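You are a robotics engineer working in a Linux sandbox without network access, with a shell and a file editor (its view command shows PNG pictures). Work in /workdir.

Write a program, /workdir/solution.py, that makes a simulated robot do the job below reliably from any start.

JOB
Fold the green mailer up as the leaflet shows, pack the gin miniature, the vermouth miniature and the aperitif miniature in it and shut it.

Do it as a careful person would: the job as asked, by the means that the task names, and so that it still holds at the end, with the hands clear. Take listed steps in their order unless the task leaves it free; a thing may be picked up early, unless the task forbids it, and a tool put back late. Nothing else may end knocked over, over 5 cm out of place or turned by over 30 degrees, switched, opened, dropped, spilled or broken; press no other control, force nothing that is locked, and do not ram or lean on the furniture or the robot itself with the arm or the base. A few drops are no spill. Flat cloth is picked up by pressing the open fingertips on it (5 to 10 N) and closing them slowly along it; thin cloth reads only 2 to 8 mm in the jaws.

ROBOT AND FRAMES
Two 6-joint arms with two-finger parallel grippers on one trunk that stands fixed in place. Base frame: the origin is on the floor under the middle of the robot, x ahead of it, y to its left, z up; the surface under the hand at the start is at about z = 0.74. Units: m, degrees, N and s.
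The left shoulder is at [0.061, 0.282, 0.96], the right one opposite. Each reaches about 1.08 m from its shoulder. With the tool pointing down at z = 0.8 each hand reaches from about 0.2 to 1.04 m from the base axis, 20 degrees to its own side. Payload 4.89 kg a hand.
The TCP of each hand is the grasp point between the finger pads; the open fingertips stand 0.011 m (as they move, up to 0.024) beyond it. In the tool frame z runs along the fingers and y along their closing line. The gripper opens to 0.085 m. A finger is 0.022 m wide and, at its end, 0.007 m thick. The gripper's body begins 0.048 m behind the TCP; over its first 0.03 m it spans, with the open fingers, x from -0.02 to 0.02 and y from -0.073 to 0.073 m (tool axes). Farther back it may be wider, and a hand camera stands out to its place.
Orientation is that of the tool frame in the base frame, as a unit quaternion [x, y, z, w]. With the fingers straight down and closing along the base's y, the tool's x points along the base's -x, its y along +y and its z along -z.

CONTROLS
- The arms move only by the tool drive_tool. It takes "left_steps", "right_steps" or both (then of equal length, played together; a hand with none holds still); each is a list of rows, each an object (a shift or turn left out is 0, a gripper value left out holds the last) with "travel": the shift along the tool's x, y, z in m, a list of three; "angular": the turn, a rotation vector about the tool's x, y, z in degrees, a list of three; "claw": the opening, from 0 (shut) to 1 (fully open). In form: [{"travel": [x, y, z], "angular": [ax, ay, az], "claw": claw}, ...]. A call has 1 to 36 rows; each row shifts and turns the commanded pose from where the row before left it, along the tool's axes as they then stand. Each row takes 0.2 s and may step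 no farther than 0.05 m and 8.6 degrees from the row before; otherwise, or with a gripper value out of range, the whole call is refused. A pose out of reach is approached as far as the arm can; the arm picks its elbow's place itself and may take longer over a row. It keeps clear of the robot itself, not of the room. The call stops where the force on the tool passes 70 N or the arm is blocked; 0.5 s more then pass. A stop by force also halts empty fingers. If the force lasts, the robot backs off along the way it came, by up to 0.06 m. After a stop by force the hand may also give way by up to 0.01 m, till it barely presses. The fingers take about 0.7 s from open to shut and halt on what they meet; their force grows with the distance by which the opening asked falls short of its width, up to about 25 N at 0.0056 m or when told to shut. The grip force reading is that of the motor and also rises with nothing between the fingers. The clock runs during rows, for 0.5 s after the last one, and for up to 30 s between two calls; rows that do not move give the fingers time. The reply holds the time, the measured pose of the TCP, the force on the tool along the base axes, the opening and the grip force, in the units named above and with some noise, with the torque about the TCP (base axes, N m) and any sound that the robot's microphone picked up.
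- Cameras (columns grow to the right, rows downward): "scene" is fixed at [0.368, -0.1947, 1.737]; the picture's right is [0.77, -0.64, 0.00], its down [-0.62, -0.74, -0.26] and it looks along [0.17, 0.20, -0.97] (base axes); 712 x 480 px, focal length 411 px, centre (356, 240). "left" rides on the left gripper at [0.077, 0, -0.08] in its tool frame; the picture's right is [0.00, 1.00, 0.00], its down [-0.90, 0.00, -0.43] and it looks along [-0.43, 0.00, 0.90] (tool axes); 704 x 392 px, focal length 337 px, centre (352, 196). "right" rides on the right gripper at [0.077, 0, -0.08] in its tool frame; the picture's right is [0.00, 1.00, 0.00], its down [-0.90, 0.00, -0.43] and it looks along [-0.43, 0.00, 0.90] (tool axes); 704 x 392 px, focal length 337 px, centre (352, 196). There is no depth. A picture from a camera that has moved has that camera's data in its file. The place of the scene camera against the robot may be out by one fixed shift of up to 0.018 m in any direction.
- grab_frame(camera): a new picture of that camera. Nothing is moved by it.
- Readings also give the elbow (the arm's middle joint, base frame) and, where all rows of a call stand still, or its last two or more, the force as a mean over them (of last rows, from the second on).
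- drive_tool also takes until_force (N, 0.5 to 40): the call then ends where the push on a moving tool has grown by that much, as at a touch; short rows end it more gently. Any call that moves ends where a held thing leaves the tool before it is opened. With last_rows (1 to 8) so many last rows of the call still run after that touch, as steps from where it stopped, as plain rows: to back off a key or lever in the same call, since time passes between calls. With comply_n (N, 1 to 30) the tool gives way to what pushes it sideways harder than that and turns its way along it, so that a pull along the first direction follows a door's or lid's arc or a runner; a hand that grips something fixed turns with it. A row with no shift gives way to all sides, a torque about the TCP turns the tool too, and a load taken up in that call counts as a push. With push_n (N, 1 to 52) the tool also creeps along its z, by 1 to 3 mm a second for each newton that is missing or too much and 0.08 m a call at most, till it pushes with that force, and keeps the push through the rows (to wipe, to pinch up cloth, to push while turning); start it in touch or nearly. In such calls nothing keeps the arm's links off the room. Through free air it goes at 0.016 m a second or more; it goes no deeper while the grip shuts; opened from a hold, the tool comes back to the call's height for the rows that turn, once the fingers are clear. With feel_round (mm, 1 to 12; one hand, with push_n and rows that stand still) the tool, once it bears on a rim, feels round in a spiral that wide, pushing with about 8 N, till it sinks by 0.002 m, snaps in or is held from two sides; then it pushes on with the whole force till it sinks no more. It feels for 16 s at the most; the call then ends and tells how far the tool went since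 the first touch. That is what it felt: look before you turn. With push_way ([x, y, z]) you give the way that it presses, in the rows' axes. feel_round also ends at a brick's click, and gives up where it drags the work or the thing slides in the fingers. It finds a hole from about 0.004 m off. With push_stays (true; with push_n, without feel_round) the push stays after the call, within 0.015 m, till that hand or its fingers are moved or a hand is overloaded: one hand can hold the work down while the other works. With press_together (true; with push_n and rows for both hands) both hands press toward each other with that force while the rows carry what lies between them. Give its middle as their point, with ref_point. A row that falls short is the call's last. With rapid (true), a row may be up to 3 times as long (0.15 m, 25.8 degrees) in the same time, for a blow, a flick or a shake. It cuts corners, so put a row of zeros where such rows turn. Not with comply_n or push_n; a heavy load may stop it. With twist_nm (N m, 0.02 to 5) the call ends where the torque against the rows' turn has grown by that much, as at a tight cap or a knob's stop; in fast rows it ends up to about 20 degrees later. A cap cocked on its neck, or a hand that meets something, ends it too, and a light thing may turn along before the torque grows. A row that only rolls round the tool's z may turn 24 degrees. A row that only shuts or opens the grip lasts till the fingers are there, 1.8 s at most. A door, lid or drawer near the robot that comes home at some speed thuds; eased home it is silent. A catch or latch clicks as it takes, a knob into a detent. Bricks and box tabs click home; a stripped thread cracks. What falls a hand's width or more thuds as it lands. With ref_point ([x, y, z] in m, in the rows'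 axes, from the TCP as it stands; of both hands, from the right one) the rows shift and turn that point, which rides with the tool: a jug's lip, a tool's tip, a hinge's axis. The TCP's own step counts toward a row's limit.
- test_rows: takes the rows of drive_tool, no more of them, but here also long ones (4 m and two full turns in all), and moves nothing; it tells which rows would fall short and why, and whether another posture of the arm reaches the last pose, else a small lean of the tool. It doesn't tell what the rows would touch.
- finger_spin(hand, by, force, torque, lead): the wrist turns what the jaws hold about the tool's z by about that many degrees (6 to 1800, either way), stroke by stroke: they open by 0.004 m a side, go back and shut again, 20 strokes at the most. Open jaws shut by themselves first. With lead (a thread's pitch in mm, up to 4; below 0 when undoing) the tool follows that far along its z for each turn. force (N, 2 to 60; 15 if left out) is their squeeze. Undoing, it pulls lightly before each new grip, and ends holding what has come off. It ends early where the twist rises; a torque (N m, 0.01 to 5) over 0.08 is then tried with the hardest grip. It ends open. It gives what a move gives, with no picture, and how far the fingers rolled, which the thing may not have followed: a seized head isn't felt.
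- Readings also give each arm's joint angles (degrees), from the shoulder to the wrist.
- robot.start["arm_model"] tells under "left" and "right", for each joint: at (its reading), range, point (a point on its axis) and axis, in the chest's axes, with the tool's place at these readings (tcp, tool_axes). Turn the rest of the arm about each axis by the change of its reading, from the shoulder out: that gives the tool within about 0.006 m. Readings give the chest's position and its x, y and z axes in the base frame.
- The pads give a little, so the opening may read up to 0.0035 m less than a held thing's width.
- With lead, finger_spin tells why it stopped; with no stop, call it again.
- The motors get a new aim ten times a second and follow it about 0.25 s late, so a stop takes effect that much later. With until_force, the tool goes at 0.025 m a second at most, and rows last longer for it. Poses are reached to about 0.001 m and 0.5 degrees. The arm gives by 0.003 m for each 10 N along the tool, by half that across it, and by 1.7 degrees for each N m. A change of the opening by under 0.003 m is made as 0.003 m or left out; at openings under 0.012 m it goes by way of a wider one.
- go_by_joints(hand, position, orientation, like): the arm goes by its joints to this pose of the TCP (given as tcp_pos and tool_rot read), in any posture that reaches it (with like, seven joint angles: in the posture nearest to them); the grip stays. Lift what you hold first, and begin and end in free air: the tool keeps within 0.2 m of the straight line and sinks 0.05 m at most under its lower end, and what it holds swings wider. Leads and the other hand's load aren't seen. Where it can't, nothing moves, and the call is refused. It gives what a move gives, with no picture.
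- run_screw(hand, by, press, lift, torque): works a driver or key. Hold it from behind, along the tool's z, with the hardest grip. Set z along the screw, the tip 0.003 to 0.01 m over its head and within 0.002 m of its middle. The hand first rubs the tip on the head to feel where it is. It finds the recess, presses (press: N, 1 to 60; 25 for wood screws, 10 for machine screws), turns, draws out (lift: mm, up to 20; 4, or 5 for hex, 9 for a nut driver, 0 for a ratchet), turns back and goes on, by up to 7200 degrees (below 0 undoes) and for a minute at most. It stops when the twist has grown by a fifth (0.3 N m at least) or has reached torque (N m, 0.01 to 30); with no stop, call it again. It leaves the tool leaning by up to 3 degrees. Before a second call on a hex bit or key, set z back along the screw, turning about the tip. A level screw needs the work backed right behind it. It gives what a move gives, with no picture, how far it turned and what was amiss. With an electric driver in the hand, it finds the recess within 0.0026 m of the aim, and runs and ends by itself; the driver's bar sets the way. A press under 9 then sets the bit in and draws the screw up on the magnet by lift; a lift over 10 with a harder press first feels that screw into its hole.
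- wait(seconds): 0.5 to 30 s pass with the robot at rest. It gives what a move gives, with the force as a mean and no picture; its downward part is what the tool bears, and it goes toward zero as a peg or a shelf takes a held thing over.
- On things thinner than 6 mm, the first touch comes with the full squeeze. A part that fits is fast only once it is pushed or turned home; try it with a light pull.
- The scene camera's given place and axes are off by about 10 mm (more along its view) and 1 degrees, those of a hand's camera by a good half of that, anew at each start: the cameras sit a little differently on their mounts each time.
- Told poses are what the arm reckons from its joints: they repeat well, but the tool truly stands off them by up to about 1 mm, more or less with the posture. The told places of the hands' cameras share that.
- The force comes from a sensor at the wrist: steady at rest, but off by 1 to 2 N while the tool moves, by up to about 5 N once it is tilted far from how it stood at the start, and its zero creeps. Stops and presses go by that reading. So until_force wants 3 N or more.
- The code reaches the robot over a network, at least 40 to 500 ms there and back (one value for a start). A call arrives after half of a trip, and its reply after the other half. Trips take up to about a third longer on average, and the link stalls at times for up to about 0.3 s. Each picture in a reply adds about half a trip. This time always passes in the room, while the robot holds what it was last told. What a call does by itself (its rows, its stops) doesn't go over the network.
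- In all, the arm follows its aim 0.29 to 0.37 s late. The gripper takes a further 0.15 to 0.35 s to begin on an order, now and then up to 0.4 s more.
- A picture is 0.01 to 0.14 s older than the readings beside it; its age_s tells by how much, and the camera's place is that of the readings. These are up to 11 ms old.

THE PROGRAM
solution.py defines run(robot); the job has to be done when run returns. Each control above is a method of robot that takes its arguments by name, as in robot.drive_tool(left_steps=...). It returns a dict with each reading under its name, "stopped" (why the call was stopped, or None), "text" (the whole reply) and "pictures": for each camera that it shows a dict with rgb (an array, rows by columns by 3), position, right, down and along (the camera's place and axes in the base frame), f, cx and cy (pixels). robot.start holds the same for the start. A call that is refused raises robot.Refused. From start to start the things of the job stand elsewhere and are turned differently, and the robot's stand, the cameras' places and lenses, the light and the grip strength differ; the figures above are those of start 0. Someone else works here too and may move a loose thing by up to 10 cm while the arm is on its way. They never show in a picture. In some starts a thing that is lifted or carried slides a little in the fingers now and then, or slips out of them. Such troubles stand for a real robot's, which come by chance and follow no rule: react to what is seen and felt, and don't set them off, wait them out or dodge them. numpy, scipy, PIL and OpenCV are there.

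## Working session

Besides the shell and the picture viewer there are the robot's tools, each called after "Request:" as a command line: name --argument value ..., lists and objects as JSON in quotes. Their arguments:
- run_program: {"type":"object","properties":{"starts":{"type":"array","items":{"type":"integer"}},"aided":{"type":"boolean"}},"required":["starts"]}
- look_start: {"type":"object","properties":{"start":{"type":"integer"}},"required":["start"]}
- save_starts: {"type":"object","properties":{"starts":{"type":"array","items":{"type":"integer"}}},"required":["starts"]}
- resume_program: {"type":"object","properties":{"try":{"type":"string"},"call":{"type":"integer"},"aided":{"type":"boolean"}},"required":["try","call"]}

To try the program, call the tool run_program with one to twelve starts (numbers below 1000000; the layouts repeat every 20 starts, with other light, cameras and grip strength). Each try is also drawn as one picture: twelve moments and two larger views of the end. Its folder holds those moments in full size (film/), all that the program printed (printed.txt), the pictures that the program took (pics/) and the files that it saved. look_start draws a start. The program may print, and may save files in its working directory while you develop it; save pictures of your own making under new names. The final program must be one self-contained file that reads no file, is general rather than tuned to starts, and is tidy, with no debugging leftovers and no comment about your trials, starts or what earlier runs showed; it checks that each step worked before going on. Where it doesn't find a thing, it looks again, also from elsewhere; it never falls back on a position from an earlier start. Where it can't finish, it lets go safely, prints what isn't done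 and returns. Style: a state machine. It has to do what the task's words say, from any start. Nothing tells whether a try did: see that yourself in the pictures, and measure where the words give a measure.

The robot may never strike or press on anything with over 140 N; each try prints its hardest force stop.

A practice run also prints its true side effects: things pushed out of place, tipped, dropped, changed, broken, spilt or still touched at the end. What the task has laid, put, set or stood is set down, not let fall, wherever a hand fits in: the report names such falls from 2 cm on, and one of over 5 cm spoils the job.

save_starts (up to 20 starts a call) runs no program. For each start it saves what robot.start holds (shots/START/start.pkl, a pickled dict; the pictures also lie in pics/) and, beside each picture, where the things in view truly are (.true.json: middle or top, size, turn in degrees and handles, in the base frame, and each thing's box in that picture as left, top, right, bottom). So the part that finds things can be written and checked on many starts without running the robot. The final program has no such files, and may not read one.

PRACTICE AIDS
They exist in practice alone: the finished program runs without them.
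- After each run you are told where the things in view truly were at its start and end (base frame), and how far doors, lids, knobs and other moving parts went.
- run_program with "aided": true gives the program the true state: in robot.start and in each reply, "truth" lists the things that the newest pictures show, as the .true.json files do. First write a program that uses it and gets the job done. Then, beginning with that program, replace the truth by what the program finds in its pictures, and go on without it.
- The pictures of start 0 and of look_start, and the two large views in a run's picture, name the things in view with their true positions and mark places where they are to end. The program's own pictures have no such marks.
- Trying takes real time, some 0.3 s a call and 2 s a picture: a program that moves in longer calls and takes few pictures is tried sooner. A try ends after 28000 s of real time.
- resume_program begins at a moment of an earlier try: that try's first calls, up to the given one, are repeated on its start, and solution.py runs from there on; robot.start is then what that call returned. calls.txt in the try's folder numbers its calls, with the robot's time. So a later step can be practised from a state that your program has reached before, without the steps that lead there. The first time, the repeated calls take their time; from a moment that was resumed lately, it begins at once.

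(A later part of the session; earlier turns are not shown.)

View /workdir/v/a.jpg

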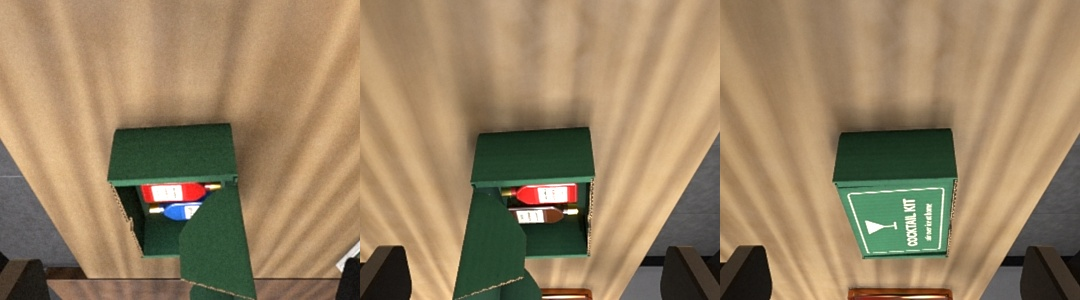

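Request:
run_program --starts '[108,109,110,111,112,113]'

```text
start 108: the program ran to its end; ended at 1014 s after 401 calls; force stops 0; side effects: none; picture: runs/094_start108/film.png
truly, at the start (base frame, m): green mailer middle [0.54, 0.035, 0.742], turned -128.0 degrees; gin miniature middle [0.664, 0.4, 0.75], turned -123.0 degrees; green mailer inside top [0.543, 0.033, 0.743], turned -128.0 degrees; vermouth miniature middle [0.772, 0.398, 0.75], turned 171.0 degrees; aperitif miniature middle [0.623, -0.275, 0.75], turned -122.0 degrees; green mailer back wall middle [0.612, -0.022, 0.742], turned to -0.1 degrees (shut 90.0, open 0.0); green mailer lid middle [0.682, -0.077, 0.742], turned to 0.0 degrees (shut 90.0, open 0.0); green mailer right lid wing middle [0.617, -0.161, 0.742], turned to -0.0 degrees (shut 90.0, open 0.0); green mailer right back ear middle [0.539, -0.112, 0.742], turned to -0.0 degrees (shut 90.0, open 0.0); green mailer tuck flap middle [0.75, -0.131, 0.741], turned to 0.0 degrees (shut 90.0, open 0.0); green mailer left lid wing middle [0.749, 0.006, 0.742], turned to -0.0 degrees (shut 90.0, open 0.0); green mailer right outer wall middle [0.462, -0.064, 0.742], turned to -0.0 degrees (shut 90.0, open 0.0); green mailer left back ear middle [0.683, 0.071, 0.742], turned to -0.0 degrees (shut 90.0, open 0.0); green mailer right wall top middle [0.44, -0.092, 0.742], turned to -0.0 degrees (shut 90.0, open 0.0); green mailer right inner wall middle [0.418, -0.119, 0.742], turned to -0.0 degrees (shut 90.0, open 0.0); green mailer left outer wall middle [0.618, 0.134, 0.742], turned to -0.0 degrees (shut 90.0, open 0.0)
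truly, at the end (base frame, m): green mailer right wall top middle [0.56, -0.086, 0.807], turned to 88.9 degrees (shut 90.0, open 0.0); green mailer left wall top middle [0.555, 0.094, 0.807], turned to 88.6 degrees (shut 90.0, open 0.0); green mailer right outer wall middle [0.56, -0.09, 0.774], turned to 89.6 degrees (shut 90.0, open 0.0); green mailer left outer wall middle [0.555, 0.097, 0.774], turned to 89.6 degrees (shut 90.0, open 0.0); green mailer right lid wing middle [0.561, -0.078, 0.78], turned to 91.6 degrees (shut 90.0, open 0.0); green mailer right inner wall middle [0.56, -0.083, 0.775], turned to 90.5 degrees (shut 90.0, open 0.0); green mailer left lid wing middle [0.556, 0.086, 0.78], turned to 89.9 degrees (shut 90.0, open 0.0); green mailer left inner wall middle [0.555, 0.09, 0.775], turned to 90.7 degrees (shut 90.0, open 0.0); green mailer lid middle [0.558, 0.004, 0.804], turned to 91.5 degrees (shut 90.0, open 0.0); green mailer front wall middle [0.498, 0.002, 0.774], turned to 89.6 degrees (shut 90.0, open 0.0); green mailer tuck flap middle [0.501, 0.002, 0.773], turned to 88.1 degrees (shut 90.0, open 0.0); green mailer back wall middle [0.616, 0.005, 0.774], turned to 90.8 degrees (shut 90.0, open 0.0); copper tray middle [0.595, 0.595, 0.751], turned -90.0 degrees
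truly, parts that move: green mailer back wall turns from 90 (shut) to 0 (open) degrees: -0.1 at the start, -0.1 to 148.1 on the way, 90.8 at the end; green mailer lid turns from 90 (shut) to 0 (open) degrees: 0 at the start, -3.8 to 91.5 on the way, 91.5 at the end; green mailer right lid wing turns from 90 (shut) to 0 (open) degrees: -0 at the start, -0 to 172 on the way, 91.6 at the end; green mailer right back ear turns from 90 (shut) to 0 (open) degrees: -0 at the start, -27.8 to 159.3 on the way, 89.5 at the end; green mailer tuck flap turns from 90 (shut) to 0 (open) degrees: 0 at the start, 0 to 108.7 on the way, 88.1 at the end; green mailer left lid wing turns from 90 (shut) to 0 (open) degrees: -0 at the start, -0 to 169.8 on the way, 89.9 at the end; green mailer right outer wall turns from 90 (shut) to 0 (open) degrees: -0 at the start, -0 to 90.4 on the way, 89.6 at the end; green mailer left back ear turns from 90 (shut) to 0 (open) degrees: -0 at the start, -27.8 to 157.9 on the way, 89.5 at the end
Setback while packing the miniatures: the gin miniature does not lie as expected
Setback while packing the miniatures: the gin miniature does not lie as expected
The mailer is folded, packed and shut.

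start 109: the program ran to its end; ended at 849 s after 365 calls; force stops 0; side effects: none; picture: runs/094_start109/film.png
truly, at the start (base frame, m): green mailer middle [0.551, 0.015, 0.741], turned -80.0 degrees; gin miniature middle [0.777, 0.257, 0.75], turned 93.0 degrees; green mailer inside top [0.555, 0.016, 0.743], turned -80.0 degrees; vermouth miniature middle [0.693, 0.346, 0.75], turned -60.0 degrees; aperitif miniature middle [0.698, -0.203, 0.75], turned -96.0 degrees; green mailer left inner wall middle [0.517, 0.21, 0.741], turned to 0.0 degrees (shut 90.0, open 0.0); green mailer right wall top middle [0.578, -0.144, 0.741], turned to 0.0 degrees (shut 90.0, open 0.0); green mailer right outer wall middle [0.572, -0.109, 0.741], turned to -0.0 degrees (shut 90.0, open 0.0); green mailer right inner wall middle [0.584, -0.179, 0.741], turned to 0.0 degrees (shut 90.0, open 0.0); green mailer right front ear middle [0.482, -0.115, 0.741], turned to -0.0 degrees (shut 90.0, open 0.0); green mailer left back ear middle [0.62, 0.145, 0.741], turned to 0.0 degrees (shut 90.0, open 0.0); green mailer left wall top middle [0.523, 0.175, 0.741], turned to 0.0 degrees (shut 90.0, open 0.0); green mailer left lid wing middle [0.712, 0.151, 0.741], turned to 0.0 degrees (shut 90.0, open 0.0); green mailer left outer wall middle [0.529, 0.139, 0.741], turned to -0.0 degrees (shut 90.0, open 0.0); green mailer right back ear middle [0.659, -0.084, 0.741], turned to 0.0 degrees (shut 90.0, open 0.0); green mailer front wall middle [0.461, 0.0, 0.741], turned to 0.0 degrees (shut 90.0, open 0.0)
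truly, at the end (base frame, m): green mailer left wall top middle [0.562, 0.09, 0.807], turned to 89.5 degrees (shut 90.0, open 0.0); green mailer right wall top middle [0.568, -0.09, 0.807], turned to 90.2 degrees (shut 90.0, open 0.0); green mailer right outer wall middle [0.569, -0.094, 0.774], turned to 89.6 degrees (shut 90.0, open 0.0); green mailer left outer wall middle [0.562, 0.093, 0.774], turned to 89.6 degrees (shut 90.0, open 0.0); green mailer right lid wing middle [0.569, -0.082, 0.78], turned to 90.7 degrees (shut 90.0, open 0.0); green mailer left lid wing middle [0.563, 0.081, 0.78], turned to 91.0 degrees (shut 90.0, open 0.0); green mailer right inner wall middle [0.568, -0.087, 0.774], turned to 89.1 degrees (shut 90.0, open 0.0); green mailer left inner wall middle [0.562, 0.086, 0.775], turned to 89.9 degrees (shut 90.0, open 0.0); green mailer lid middle [0.566, 0.0, 0.804], turned to 91.5 degrees (shut 90.0, open 0.0); green mailer back wall middle [0.624, 0.002, 0.774], turned to 90.8 degrees (shut 90.0, open 0.0); green mailer front wall middle [0.506, -0.002, 0.774], turned to 89.6 degrees (shut 90.0, open 0.0); green mailer tuck flap middle [0.509, -0.002, 0.773], turned to 88.1 degrees (shut 90.0, open 0.0); copper tray middle [0.595, 0.595, 0.751], turned -90.0 degrees
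truly, parts that move: green mailer left inner wall turns from 90 (shut) to 0 (open) degrees: 0 at the start, 0 to 110.1 on the way, 89.9 at the end; green mailer right wall top turns from 90 (shut) to 0 (open) degrees: 0 at the start, 0 to 99.1 on the way, 90.2 at the end; green mailer right outer wall turns from 90 (shut) to 0 (open) degrees: -0 at the start, -0 to 90.3 on the way, 89.6 at the end; green mailer right inner wall turns from 90 (shut) to 0 (open) degrees: 0 at the start, 0 to 99.5 on the way, 89.1 at the end; green mailer right front ear turns from 90 (shut) to 0 (open) degrees: -0 at the start, -29 to 163 on the way, 89.5 at the end; green mailer left back ear turns from 90 (shut) to 0 (open) degrees: 0 at the start, -27.8 to 160.1 on the way, 89.5 at the end; green mailer left wall top turns from 90 (shut) to 0 (open) degrees: 0 at the start, 0 to 99.5 on the way, 89.5 at the end; green mailer left lid wing turns from 90 (shut) to 0 (open) degrees: 0 at the start, 0 to 172 on the way, 91 at the end
Setback while packing the miniatures: the aperitif miniature does not lie as expected
Setback while packing the miniatures: the aperitif miniature does not lie as expected
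The mailer is folded, packed and shut.

start 110: the program ran to its end; ended at 773 s after 343 calls; force stops 0; side effects: none; picture: runs/094_start110/film.png
truly, at the start (base frame, m): green mailer middle [0.58, 0.09, 0.741], turned -96.0 degrees; gin miniature middle [0.565, 0.43, 0.75], turned -80.0 degrees; green mailer inside top [0.584, 0.09, 0.743], turned -96.0 degrees; vermouth miniature middle [0.791, 0.345, 0.75], turned 176.0 degrees; aperitif miniature middle [0.692, -0.217, 0.75], turned -70.0 degrees; green mailer right inner wall middle [0.559, -0.106, 0.741], turned to 0.0 degrees (shut 90.0, open 0.0); green mailer right wall top middle [0.562, -0.071, 0.741], turned to 0.0 degrees (shut 90.0, open 0.0); green mailer right outer wall middle [0.566, -0.035, 0.741], turned to -0.0 degrees (shut 90.0, open 0.0); green mailer right front ear middle [0.478, -0.015, 0.741], turned to -0.0 degrees (shut 90.0, open 0.0); green mailer left inner wall middle [0.602, 0.286, 0.741], turned to 0.0 degrees (shut 90.0, open 0.0); green mailer right back ear middle [0.657, -0.035, 0.741], turned to 0.0 degrees (shut 90.0, open 0.0); green mailer left wall top middle [0.598, 0.251, 0.741], turned to 0.0 degrees (shut 90.0, open 0.0); green mailer left outer wall middle [0.594, 0.215, 0.741], turned to -0.0 degrees (shut 90.0, open 0.0); green mailer left front ear middle [0.503, 0.216, 0.741], turned to -0.0 degrees (shut 90.0, open 0.0); green mailer left back ear middle [0.682, 0.196, 0.741], turned to 0.0 degrees (shut 90.0, open 0.0); green mailer right lid wing middle [0.749, -0.035, 0.741], turned to 0.0 degrees (shut 90.0, open 0.0)
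truly, at the end (base frame, m): green mailer middle [0.561, 0.037, 0.741], turned -89.0 degrees; green mailer right wall top middle [0.562, -0.053, 0.807], turned to 89.5 degrees (shut 90.0, open 0.0); green mailer left wall top middle [0.56, 0.127, 0.807], turned to 89.1 degrees (shut 90.0, open 0.0); green mailer right outer wall middle [0.562, -0.056, 0.774], turned to 89.6 degrees (shut 90.0, open 0.0); green mailer left outer wall middle [0.56, 0.131, 0.774], turned to 89.6 degrees (shut 90.0, open 0.0); green mailer right lid wing middle [0.563, -0.045, 0.78], turned to 90.1 degrees (shut 90.0, open 0.0); green mailer right inner wall middle [0.562, -0.049, 0.775], turned to 89.9 degrees (shut 90.0, open 0.0); green mailer left lid wing middle [0.561, 0.12, 0.78], turned to 89.1 degrees (shut 90.0, open 0.0); green mailer left inner wall middle [0.56, 0.124, 0.775], turned to 90.3 degrees (shut 90.0, open 0.0); green mailer lid middle [0.561, 0.037, 0.804], turned to 91.5 degrees (shut 90.0, open 0.0); green mailer front wall middle [0.501, 0.037, 0.774], turned to 89.5 degrees (shut 90.0, open 0.0); green mailer tuck flap middle [0.504, 0.037, 0.773], turned to 88.1 degrees (shut 90.0, open 0.0); green mailer back wall middle [0.619, 0.038, 0.774], turned to 90.8 degrees (shut 90.0, open 0.0); copper tray middle [0.595, 0.645, 0.751], turned -90.0 degrees
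truly, parts that move: green mailer right inner wall turns from 90 (shut) to 0 (open) degrees: 0 at the start, 0 to 109.8 on the way, 89.9 at the end; green mailer right wall top turns from 90 (shut) to 0 (open) degrees: 0 at the start, 0 to 99 on the way, 89.5 at the end; green mailer right outer wall turns from 90 (shut) to 0 (open) degrees: -0 at the start, -0 to 90.4 on the way, 89.6 at the end; green mailer right front ear turns from 90 (shut) to 0 (open) degrees: -0 at the start, -27.8 to 163.9 on the way, 89.5 at the end; green mailer left inner wall turns from 90 (shut) to 0 (open) degrees: 0 at the start, 0 to 109.8 on the way, 90.3 at the end; green mailer right back ear turns from 90 (shut) to 0 (open) degrees: 0 at the start, -27.8 to 158.8 on the way, 89.5 at the end; green mailer left wall top turns from 90 (shut) to 0 (open) degrees: 0 at the start, 0 to 99.4 on the way, 89.1 at the end; green mailer left outer wall turns from 90 (shut) to 0 (open) degrees: -0 at the start, -0.1 to 90.3 on the way, 89.6 at the end
The mailer is folded, packed and shut.

start 111: the program ran to its end; ended at 851 s after 372 calls; force stops 0; side effects: none; picture: runs/094_start111/film.png
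truly, at the start (base frame, m): green mailer middle [0.548, 0.11, 0.742], turned -161.0 degrees; gin miniature middle [0.781, 0.408, 0.75], turned 16.0 degrees; green mailer inside top [0.549, 0.106, 0.743], turned -161.0 degrees; vermouth miniature middle [0.558, 0.327, 0.75], turned 172.0 degrees; aperitif miniature middle [0.505, -0.239, 0.75], turned 33.0 degrees; green mailer right lid wing middle [0.507, -0.097, 0.742], turned to 0.0 degrees (shut 90.0, open 0.0); green mailer lid middle [0.607, -0.062, 0.742], turned to -0.0 degrees (shut 90.0, open 0.0); green mailer tuck flap middle [0.635, -0.143, 0.742], turned to 0.0 degrees (shut 90.0, open 0.0); green mailer right back ear middle [0.468, -0.013, 0.742], turned to -0.0 degrees (shut 90.0, open 0.0); green mailer back wall middle [0.578, 0.023, 0.742], turned to -0.1 degrees (shut 90.0, open 0.0); green mailer front wall middle [0.518, 0.196, 0.742], turned to -0.0 degrees (shut 90.0, open 0.0); green mailer left front ear middle [0.629, 0.233, 0.742], turned to -0.0 degrees (shut 90.0, open 0.0); green mailer left lid wing middle [0.708, -0.028, 0.742], turned to -0.0 degrees (shut 90.0, open 0.0); green mailer right front ear middle [0.409, 0.157, 0.742], turned to -0.0 degrees (shut 90.0, open 0.0); green mailer right outer wall middle [0.429, 0.069, 0.742], turned to -0.1 degrees (shut 90.0, open 0.0); green mailer left back ear middle [0.687, 0.062, 0.742], turned to -0.0 degrees (shut 90.0, open 0.0)
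truly, at the end (base frame, m): green mailer right wall top middle [0.561, -0.089, 0.807], turned to 88.7 degrees (shut 90.0, open 0.0); green mailer left wall top middle [0.551, 0.092, 0.807], turned to 88.6 degrees (shut 90.0, open 0.0); green mailer right outer wall middle [0.561, -0.092, 0.774], turned to 89.6 degrees (shut 90.0, open 0.0); green mailer left outer wall middle [0.551, 0.095, 0.774], turned to 89.6 degrees (shut 90.0, open 0.0); green mailer right lid wing middle [0.561, -0.08, 0.78], turned to 90.4 degrees (shut 90.0, open 0.0); green mailer right inner wall middle [0.56, -0.085, 0.775], turned to 90.7 degrees (shut 90.0, open 0.0); green mailer left lid wing middle [0.553, 0.083, 0.78], turned to 90.2 degrees (shut 90.0, open 0.0); green mailer left inner wall middle [0.551, 0.088, 0.775], turned to 90.8 degrees (shut 90.0, open 0.0); green mailer lid middle [0.557, 0.001, 0.804], turned to 91.5 degrees (shut 90.0, open 0.0); green mailer front wall middle [0.497, -0.002, 0.774], turned to 89.6 degrees (shut 90.0, open 0.0); green mailer tuck flap middle [0.5, -0.001, 0.773], turned to 88.1 degrees (shut 90.0, open 0.0); green mailer back wall middle [0.614, 0.005, 0.774], turned to 90.8 degrees (shut 90.0, open 0.0); copper tray middle [0.595, 0.595, 0.751], turned -90.0 degrees
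truly, parts that move: green mailer right lid wing turns from 90 (shut) to 0 (open) degrees: 0 at the start, 0 to 171.9 on the way, 90.4 at the end; green mailer lid turns from 90 (shut) to 0 (open) degrees: -0 at the start, -4.3 to 91.5 on the way, 91.5 at the end; green mailer tuck flap turns from 90 (shut) to 0 (open) degrees: 0 at the start, 0 to 109.7 on the way, 88.1 at the end; green mailer right back ear turns from 90 (shut) to 0 (open) degrees: -0 at the start, -26.4 to 159.5 on the way, 89.5 at the end; green mailer back wall turns from 90 (shut) to 0 (open) degrees: -0.1 at the start, -0.1 to 147.2 on the way, 90.8 at the end; green mailer front wall turns from 90 (shut) to 0 (open) degrees: -0 at the start, -0 to 148.3 on the way, 89.6 at the end; green mailer left front ear turns from 90 (shut) to 0 (open) degrees: -0 at the start, -27.8 to 162.8 on the way, 89.5 at the end; green mailer left lid wing turns from 90 (shut) to 0 (open) degrees: -0 at the start, -0 to 171.2 on the way, 90.2 at the end
The mailer is folded, packed and shut.

start 112: the program ran to its end; ended at 862 s after 362 calls; force stops 0; side effects: none; picture: runs/094_start112/film.png
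truly, at the start (base frame, m): green mailer middle [0.477, 0.023, 0.742], turned -103.0 degrees; gin miniature middle [0.665, 0.218, 0.75], turned -118.0 degrees; green mailer inside top [0.481, 0.022, 0.743], turned -103.0 degrees; vermouth miniature middle [0.55, 0.344, 0.75], turned -86.0 degrees; aperitif miniature middle [0.662, -0.169, 0.752], turned -109.0 degrees; green mailer right lid wing middle [0.63, -0.122, 0.741], turned to -0.0 degrees (shut 90.0, open 0.0); green mailer right back ear middle [0.539, -0.111, 0.742], turned to -0.0 degrees (shut 90.0, open 0.0); green mailer lid middle [0.654, -0.018, 0.742], turned to -0.0 degrees (shut 90.0, open 0.0); green mailer back wall middle [0.566, 0.002, 0.742], turned to 0.0 degrees (shut 90.0, open 0.0); green mailer right outer wall middle [0.449, -0.1, 0.742], turned to -0.0 degrees (shut 90.0, open 0.0); green mailer right wall top middle [0.441, -0.135, 0.742], turned to -0.0 degrees (shut 90.0, open 0.0); green mailer tuck flap middle [0.738, -0.037, 0.741], turned to 0.0 degrees (shut 90.0, open 0.0); green mailer left inner wall middle [0.521, 0.215, 0.742], turned to -0.0 degrees (shut 90.0, open 0.0); green mailer right inner wall middle [0.433, -0.169, 0.742], turned to -0.0 degrees (shut 90.0, open 0.0); green mailer left wall top middle [0.513, 0.18, 0.742], turned to -0.0 degrees (shut 90.0, open 0.0); copper tray middle [0.545, 0.545, 0.751], turned -90.0 degrees
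truly, at the end (base frame, m): green mailer right wall top middle [0.538, -0.086, 0.807], turned to 88.1 degrees (shut 90.0, open 0.0); green mailer left wall top middle [0.532, 0.094, 0.807], turned to 89.6 degrees (shut 90.0, open 0.0); green mailer right outer wall middle [0.538, -0.089, 0.774], turned to 89.6 degrees (shut 90.0, open 0.0); green mailer left outer wall middle [0.532, 0.098, 0.774], turned to 89.6 degrees (shut 90.0, open 0.0); green mailer right lid wing middle [0.539, -0.077, 0.78], turned to 90.4 degrees (shut 90.0, open 0.0); green mailer left lid wing middle [0.534, 0.086, 0.78], turned to 91.1 degrees (shut 90.0, open 0.0); green mailer right inner wall middle [0.538, -0.082, 0.775], turned to 91.3 degrees (shut 90.0, open 0.0); green mailer left inner wall middle [0.533, 0.091, 0.775], turned to 89.8 degrees (shut 90.0, open 0.0); green mailer lid middle [0.536, 0.004, 0.804], turned to 91.5 degrees (shut 90.0, open 0.0); green mailer back wall middle [0.594, 0.006, 0.774], turned to 90.8 degrees (shut 90.0, open 0.0); green mailer front wall middle [0.476, 0.003, 0.774], turned to 89.6 degrees (shut 90.0, open 0.0); copper tray middle [0.545, 0.545, 0.751], turned -90.0 degrees
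truly, parts that move: green mailer right lid wing turns from 90 (shut) to 0 (open) degrees: -0 at the start, -0 to 171.9 on the way, 90.4 at the end; green mailer right back ear turns from 90 (shut) to 0 (open) degrees: -0 at the start, -27.3 to 158.9 on the way, 89.5 at the end; green mailer lid turns from 90 (shut) to 0 (open) degrees: -0 at the start, -4.2 to 91.5 on the way, 91.5 at the end; green mailer back wall turns from 90 (shut) to 0 (open) degrees: 0 at the start, -0.1 to 147.5 on the way, 90.8 at the end; green mailer right outer wall turns from 90 (shut) to 0 (open) degrees: -0 at the start, -0 to 90.4 on the way, 89.6 at the end; green mailer right wall top turns from 90 (shut) to 0 (open) degrees: -0 at the start, -0 to 99 on the way, 88.1 at the end; green mailer tuck flap turns from 90 (shut) to 0 (open) degrees: 0 at the start, 0 to 109.8 on the way, 88.1 at the end; green mailer left inner wall turns from 90 (shut) to 0 (open) degrees: -0 at the start, -0 to 99 on the way, 89.8 at the end
The mailer is folded, packed and shut.

start 113: the program ran to its end; ended at 919 s after 409 calls; force stops 0; side effects: none; picture: runs/094_start113/film.png
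truly, at the start (base frame, m): green mailer middle [0.745, -0.091, 0.742], turned 83.0 degrees; gin miniature middle [0.658, 0.134, 0.75], turned -125.0 degrees; green mailer inside top [0.741, -0.091, 0.743], turned 83.0 degrees; vermouth miniature middle [0.874, 0.263, 0.75], turned 71.0 degrees; aperitif miniature middle [0.556, -0.328, 0.75], turned 170.0 degrees; green mailer left inner wall middle [0.72, -0.287, 0.742], turned to -0.0 degrees (shut 90.0, open 0.0); green mailer left wall top middle [0.725, -0.252, 0.742], turned to -0.0 degrees (shut 90.0, open 0.0); green mailer right lid wing middle [0.577, 0.037, 0.742], turned to -0.0 degrees (shut 90.0, open 0.0); green mailer left outer wall middle [0.729, -0.216, 0.742], turned to 0.0 degrees (shut 90.0, open 0.0); green mailer left back ear middle [0.641, -0.195, 0.742], turned to -0.0 degrees (shut 90.0, open 0.0); green mailer right back ear middle [0.669, 0.035, 0.742], turned to -0.0 degrees (shut 90.0, open 0.0); green mailer left front ear middle [0.82, -0.218, 0.742], turned to -0.0 degrees (shut 90.0, open 0.0); green mailer left lid wing middle [0.551, -0.174, 0.742], turned to -0.0 degrees (shut 90.0, open 0.0); green mailer tuck flap middle [0.479, -0.058, 0.741], turned to 0.0 degrees (shut 90.0, open 0.0); green mailer lid middle [0.564, -0.069, 0.742], turned to -0.0 degrees (shut 90.0, open 0.0); green mailer right inner wall middle [0.769, 0.104, 0.742], turned to -0.0 degrees (shut 90.0, open 0.0)
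truly, at the end (base frame, m): green mailer right wall top middle [0.619, -0.089, 0.807], turned to 88.5 degrees (shut 90.0, open 0.0); green mailer left wall top middle [0.606, 0.091, 0.807], turned to 88.6 degrees (shut 90.0, open 0.0); green mailer right outer wall middle [0.619, -0.092, 0.774], turned to 89.6 degrees (shut 90.0, open 0.0); green mailer left outer wall middle [0.606, 0.095, 0.774], turned to 89.6 degrees (shut 90.0, open 0.0); green mailer right lid wing middle [0.619, -0.08, 0.78], turned to 90.7 degrees (shut 90.0, open 0.0); green mailer right inner wall middle [0.619, -0.085, 0.775], turned to 90.9 degrees (shut 90.0, open 0.0); green mailer left lid wing middle [0.608, 0.083, 0.78], turned to 89.9 degrees (shut 90.0, open 0.0); green mailer left inner wall middle [0.606, 0.087, 0.775], turned to 90.8 degrees (shut 90.0, open 0.0); copper tray middle [0.645, 0.445, 0.751], turned -90.0 degrees; green mailer lid middle [0.613, 0.001, 0.804], turned to 91.5 degrees (shut 90.0, open 0.0); green mailer front wall middle [0.553, -0.003, 0.774], turned to 89.6 degrees (shut 90.0, open 0.0); green mailer tuck flap middle [0.556, -0.003, 0.773], turned to 88.1 degrees (shut 90.0, open 0.0); green mailer back wall middle [0.671, 0.005, 0.774], turned to 90.8 degrees (shut 90.0, open 0.0); mailer leaflet middle [1.004, -0.066, 0.873], turned -96.0 degrees
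truly, parts that move: green mailer left inner wall turns from 90 (shut) to 0 (open) degrees: -0 at the start, -0.1 to 110.8 on the way, 90.8 at the end; green mailer left wall top turns from 90 (shut) to 0 (open) degrees: -0 at the start, -0 to 99.4 on the way, 88.6 at the end; green mailer right lid wing turns from 90 (shut) to 0 (open) degrees: -0 at the start, -0 to 172 on the way, 90.7 at the end; green mailer left outer wall turns from 90 (shut) to 0 (open) degrees: 0 at the start, -0.1 to 90.4 on the way, 89.6 at the end; green mailer left back ear turns from 90 (shut) to 0 (open) degrees: -0 at the start, -23.6 to 161.1 on the way, 89.5 at the end; green mailer right back ear turns from 90 (shut) to 0 (open) degrees: -0 at the start, -23.6 to 161.2 on the way, 89.5 at the end; green mailer left front ear turns from 90 (shut) to 0 (open) degrees: -0 at the start, -29.9 to 161.5 on the way, 89.5 at the end; green mailer left lid wing turns from 90 (shut) to 0 (open) degrees: -0 at the start, -0 to 171.2 on the way, 89.9 at the end
Setback while raising the front and back walls: the card's edge slipped off the finger
The mailer is folded, packed and shut.
```

```bash
cd /workdir && cmp solution.py dev/final_v2.py && echo same && wc -l solution.py && cat dev/ends.py && ls -d */ && python3 dev/ends.py 094
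```

```text
same
1559 solution.py
"""dev/ends.py batch...: contact sheet of the packed box (before the wings) and of the end"""
import sys,glob,json,cv2,numpy as np
exec(''.join(open(f).read() for f in sorted(glob.glob('/workdir/src/[a-c]_*.py'))))
cols=[]
for d in sum((sorted(glob.glob(f'/workdir/runs/{b}_*')) for b in sys.argv[1:]),[]):
    S=sorted(glob.glob(d+'/pics/*_scene.png'),key=lambda p:int(p.split('/')[-1].split('_')[0])); col=[]
    def load(p):
        j=json.load(open(p[:-4]+'.json')); im=cv2.imread(p); return j,im
    j,im=load(S[-1]); g=im.astype(int); ax=np.array([j[k] for k in('right','down','along')]); eye=np.array(j['position'])
    px=lambda P:(lambda l:j['f']*l[:2]/l[2]+[j['cx'],j['cy']])(ax@(np.array(P)-eye))
    card=(g[...,1]>g[...,2]*1.15)&(g[...,1]>g[...,0]*1.05); card=cv2.blur(np.float32(card),(41,41))
    c=max((px([x,y,.78]) for x in np.arange(.44,.68,.01) for y in np.arange(-.06,.06,.01)),key=lambda c:card[int(np.clip(c[1],0,479)),int(np.clip(c[0],0,711))])
    w=int(.36*j['f']/np.linalg.norm(eye-[.55,0,.78]))
    for p in (S[-3],S[-1]):
        t=cv2.resize(cv2.getRectSubPix(load(p)[1],(w,w),tuple(map(float,c))),(200,200),interpolation=cv2.INTER_CUBIC); col.append(np.uint8(np.clip(t*1.4,0,255)))
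    cv2.putText(col[0],d.split('start')[1],(3,16),0,.6,(0,255,255),2); cols.append(np.vstack(col))
while len(cols)%6 and len(cols)>6: cols.append(cols[0]*0)
cv2.imwrite('/workdir/v/a.jpg',np.vstack([np.hstack(cols[k:k+6]) for k in range(0,len(cols),6)]))
__pycache__/
dev/
pics/
runs/
shots/
src/
start0/
v/
```

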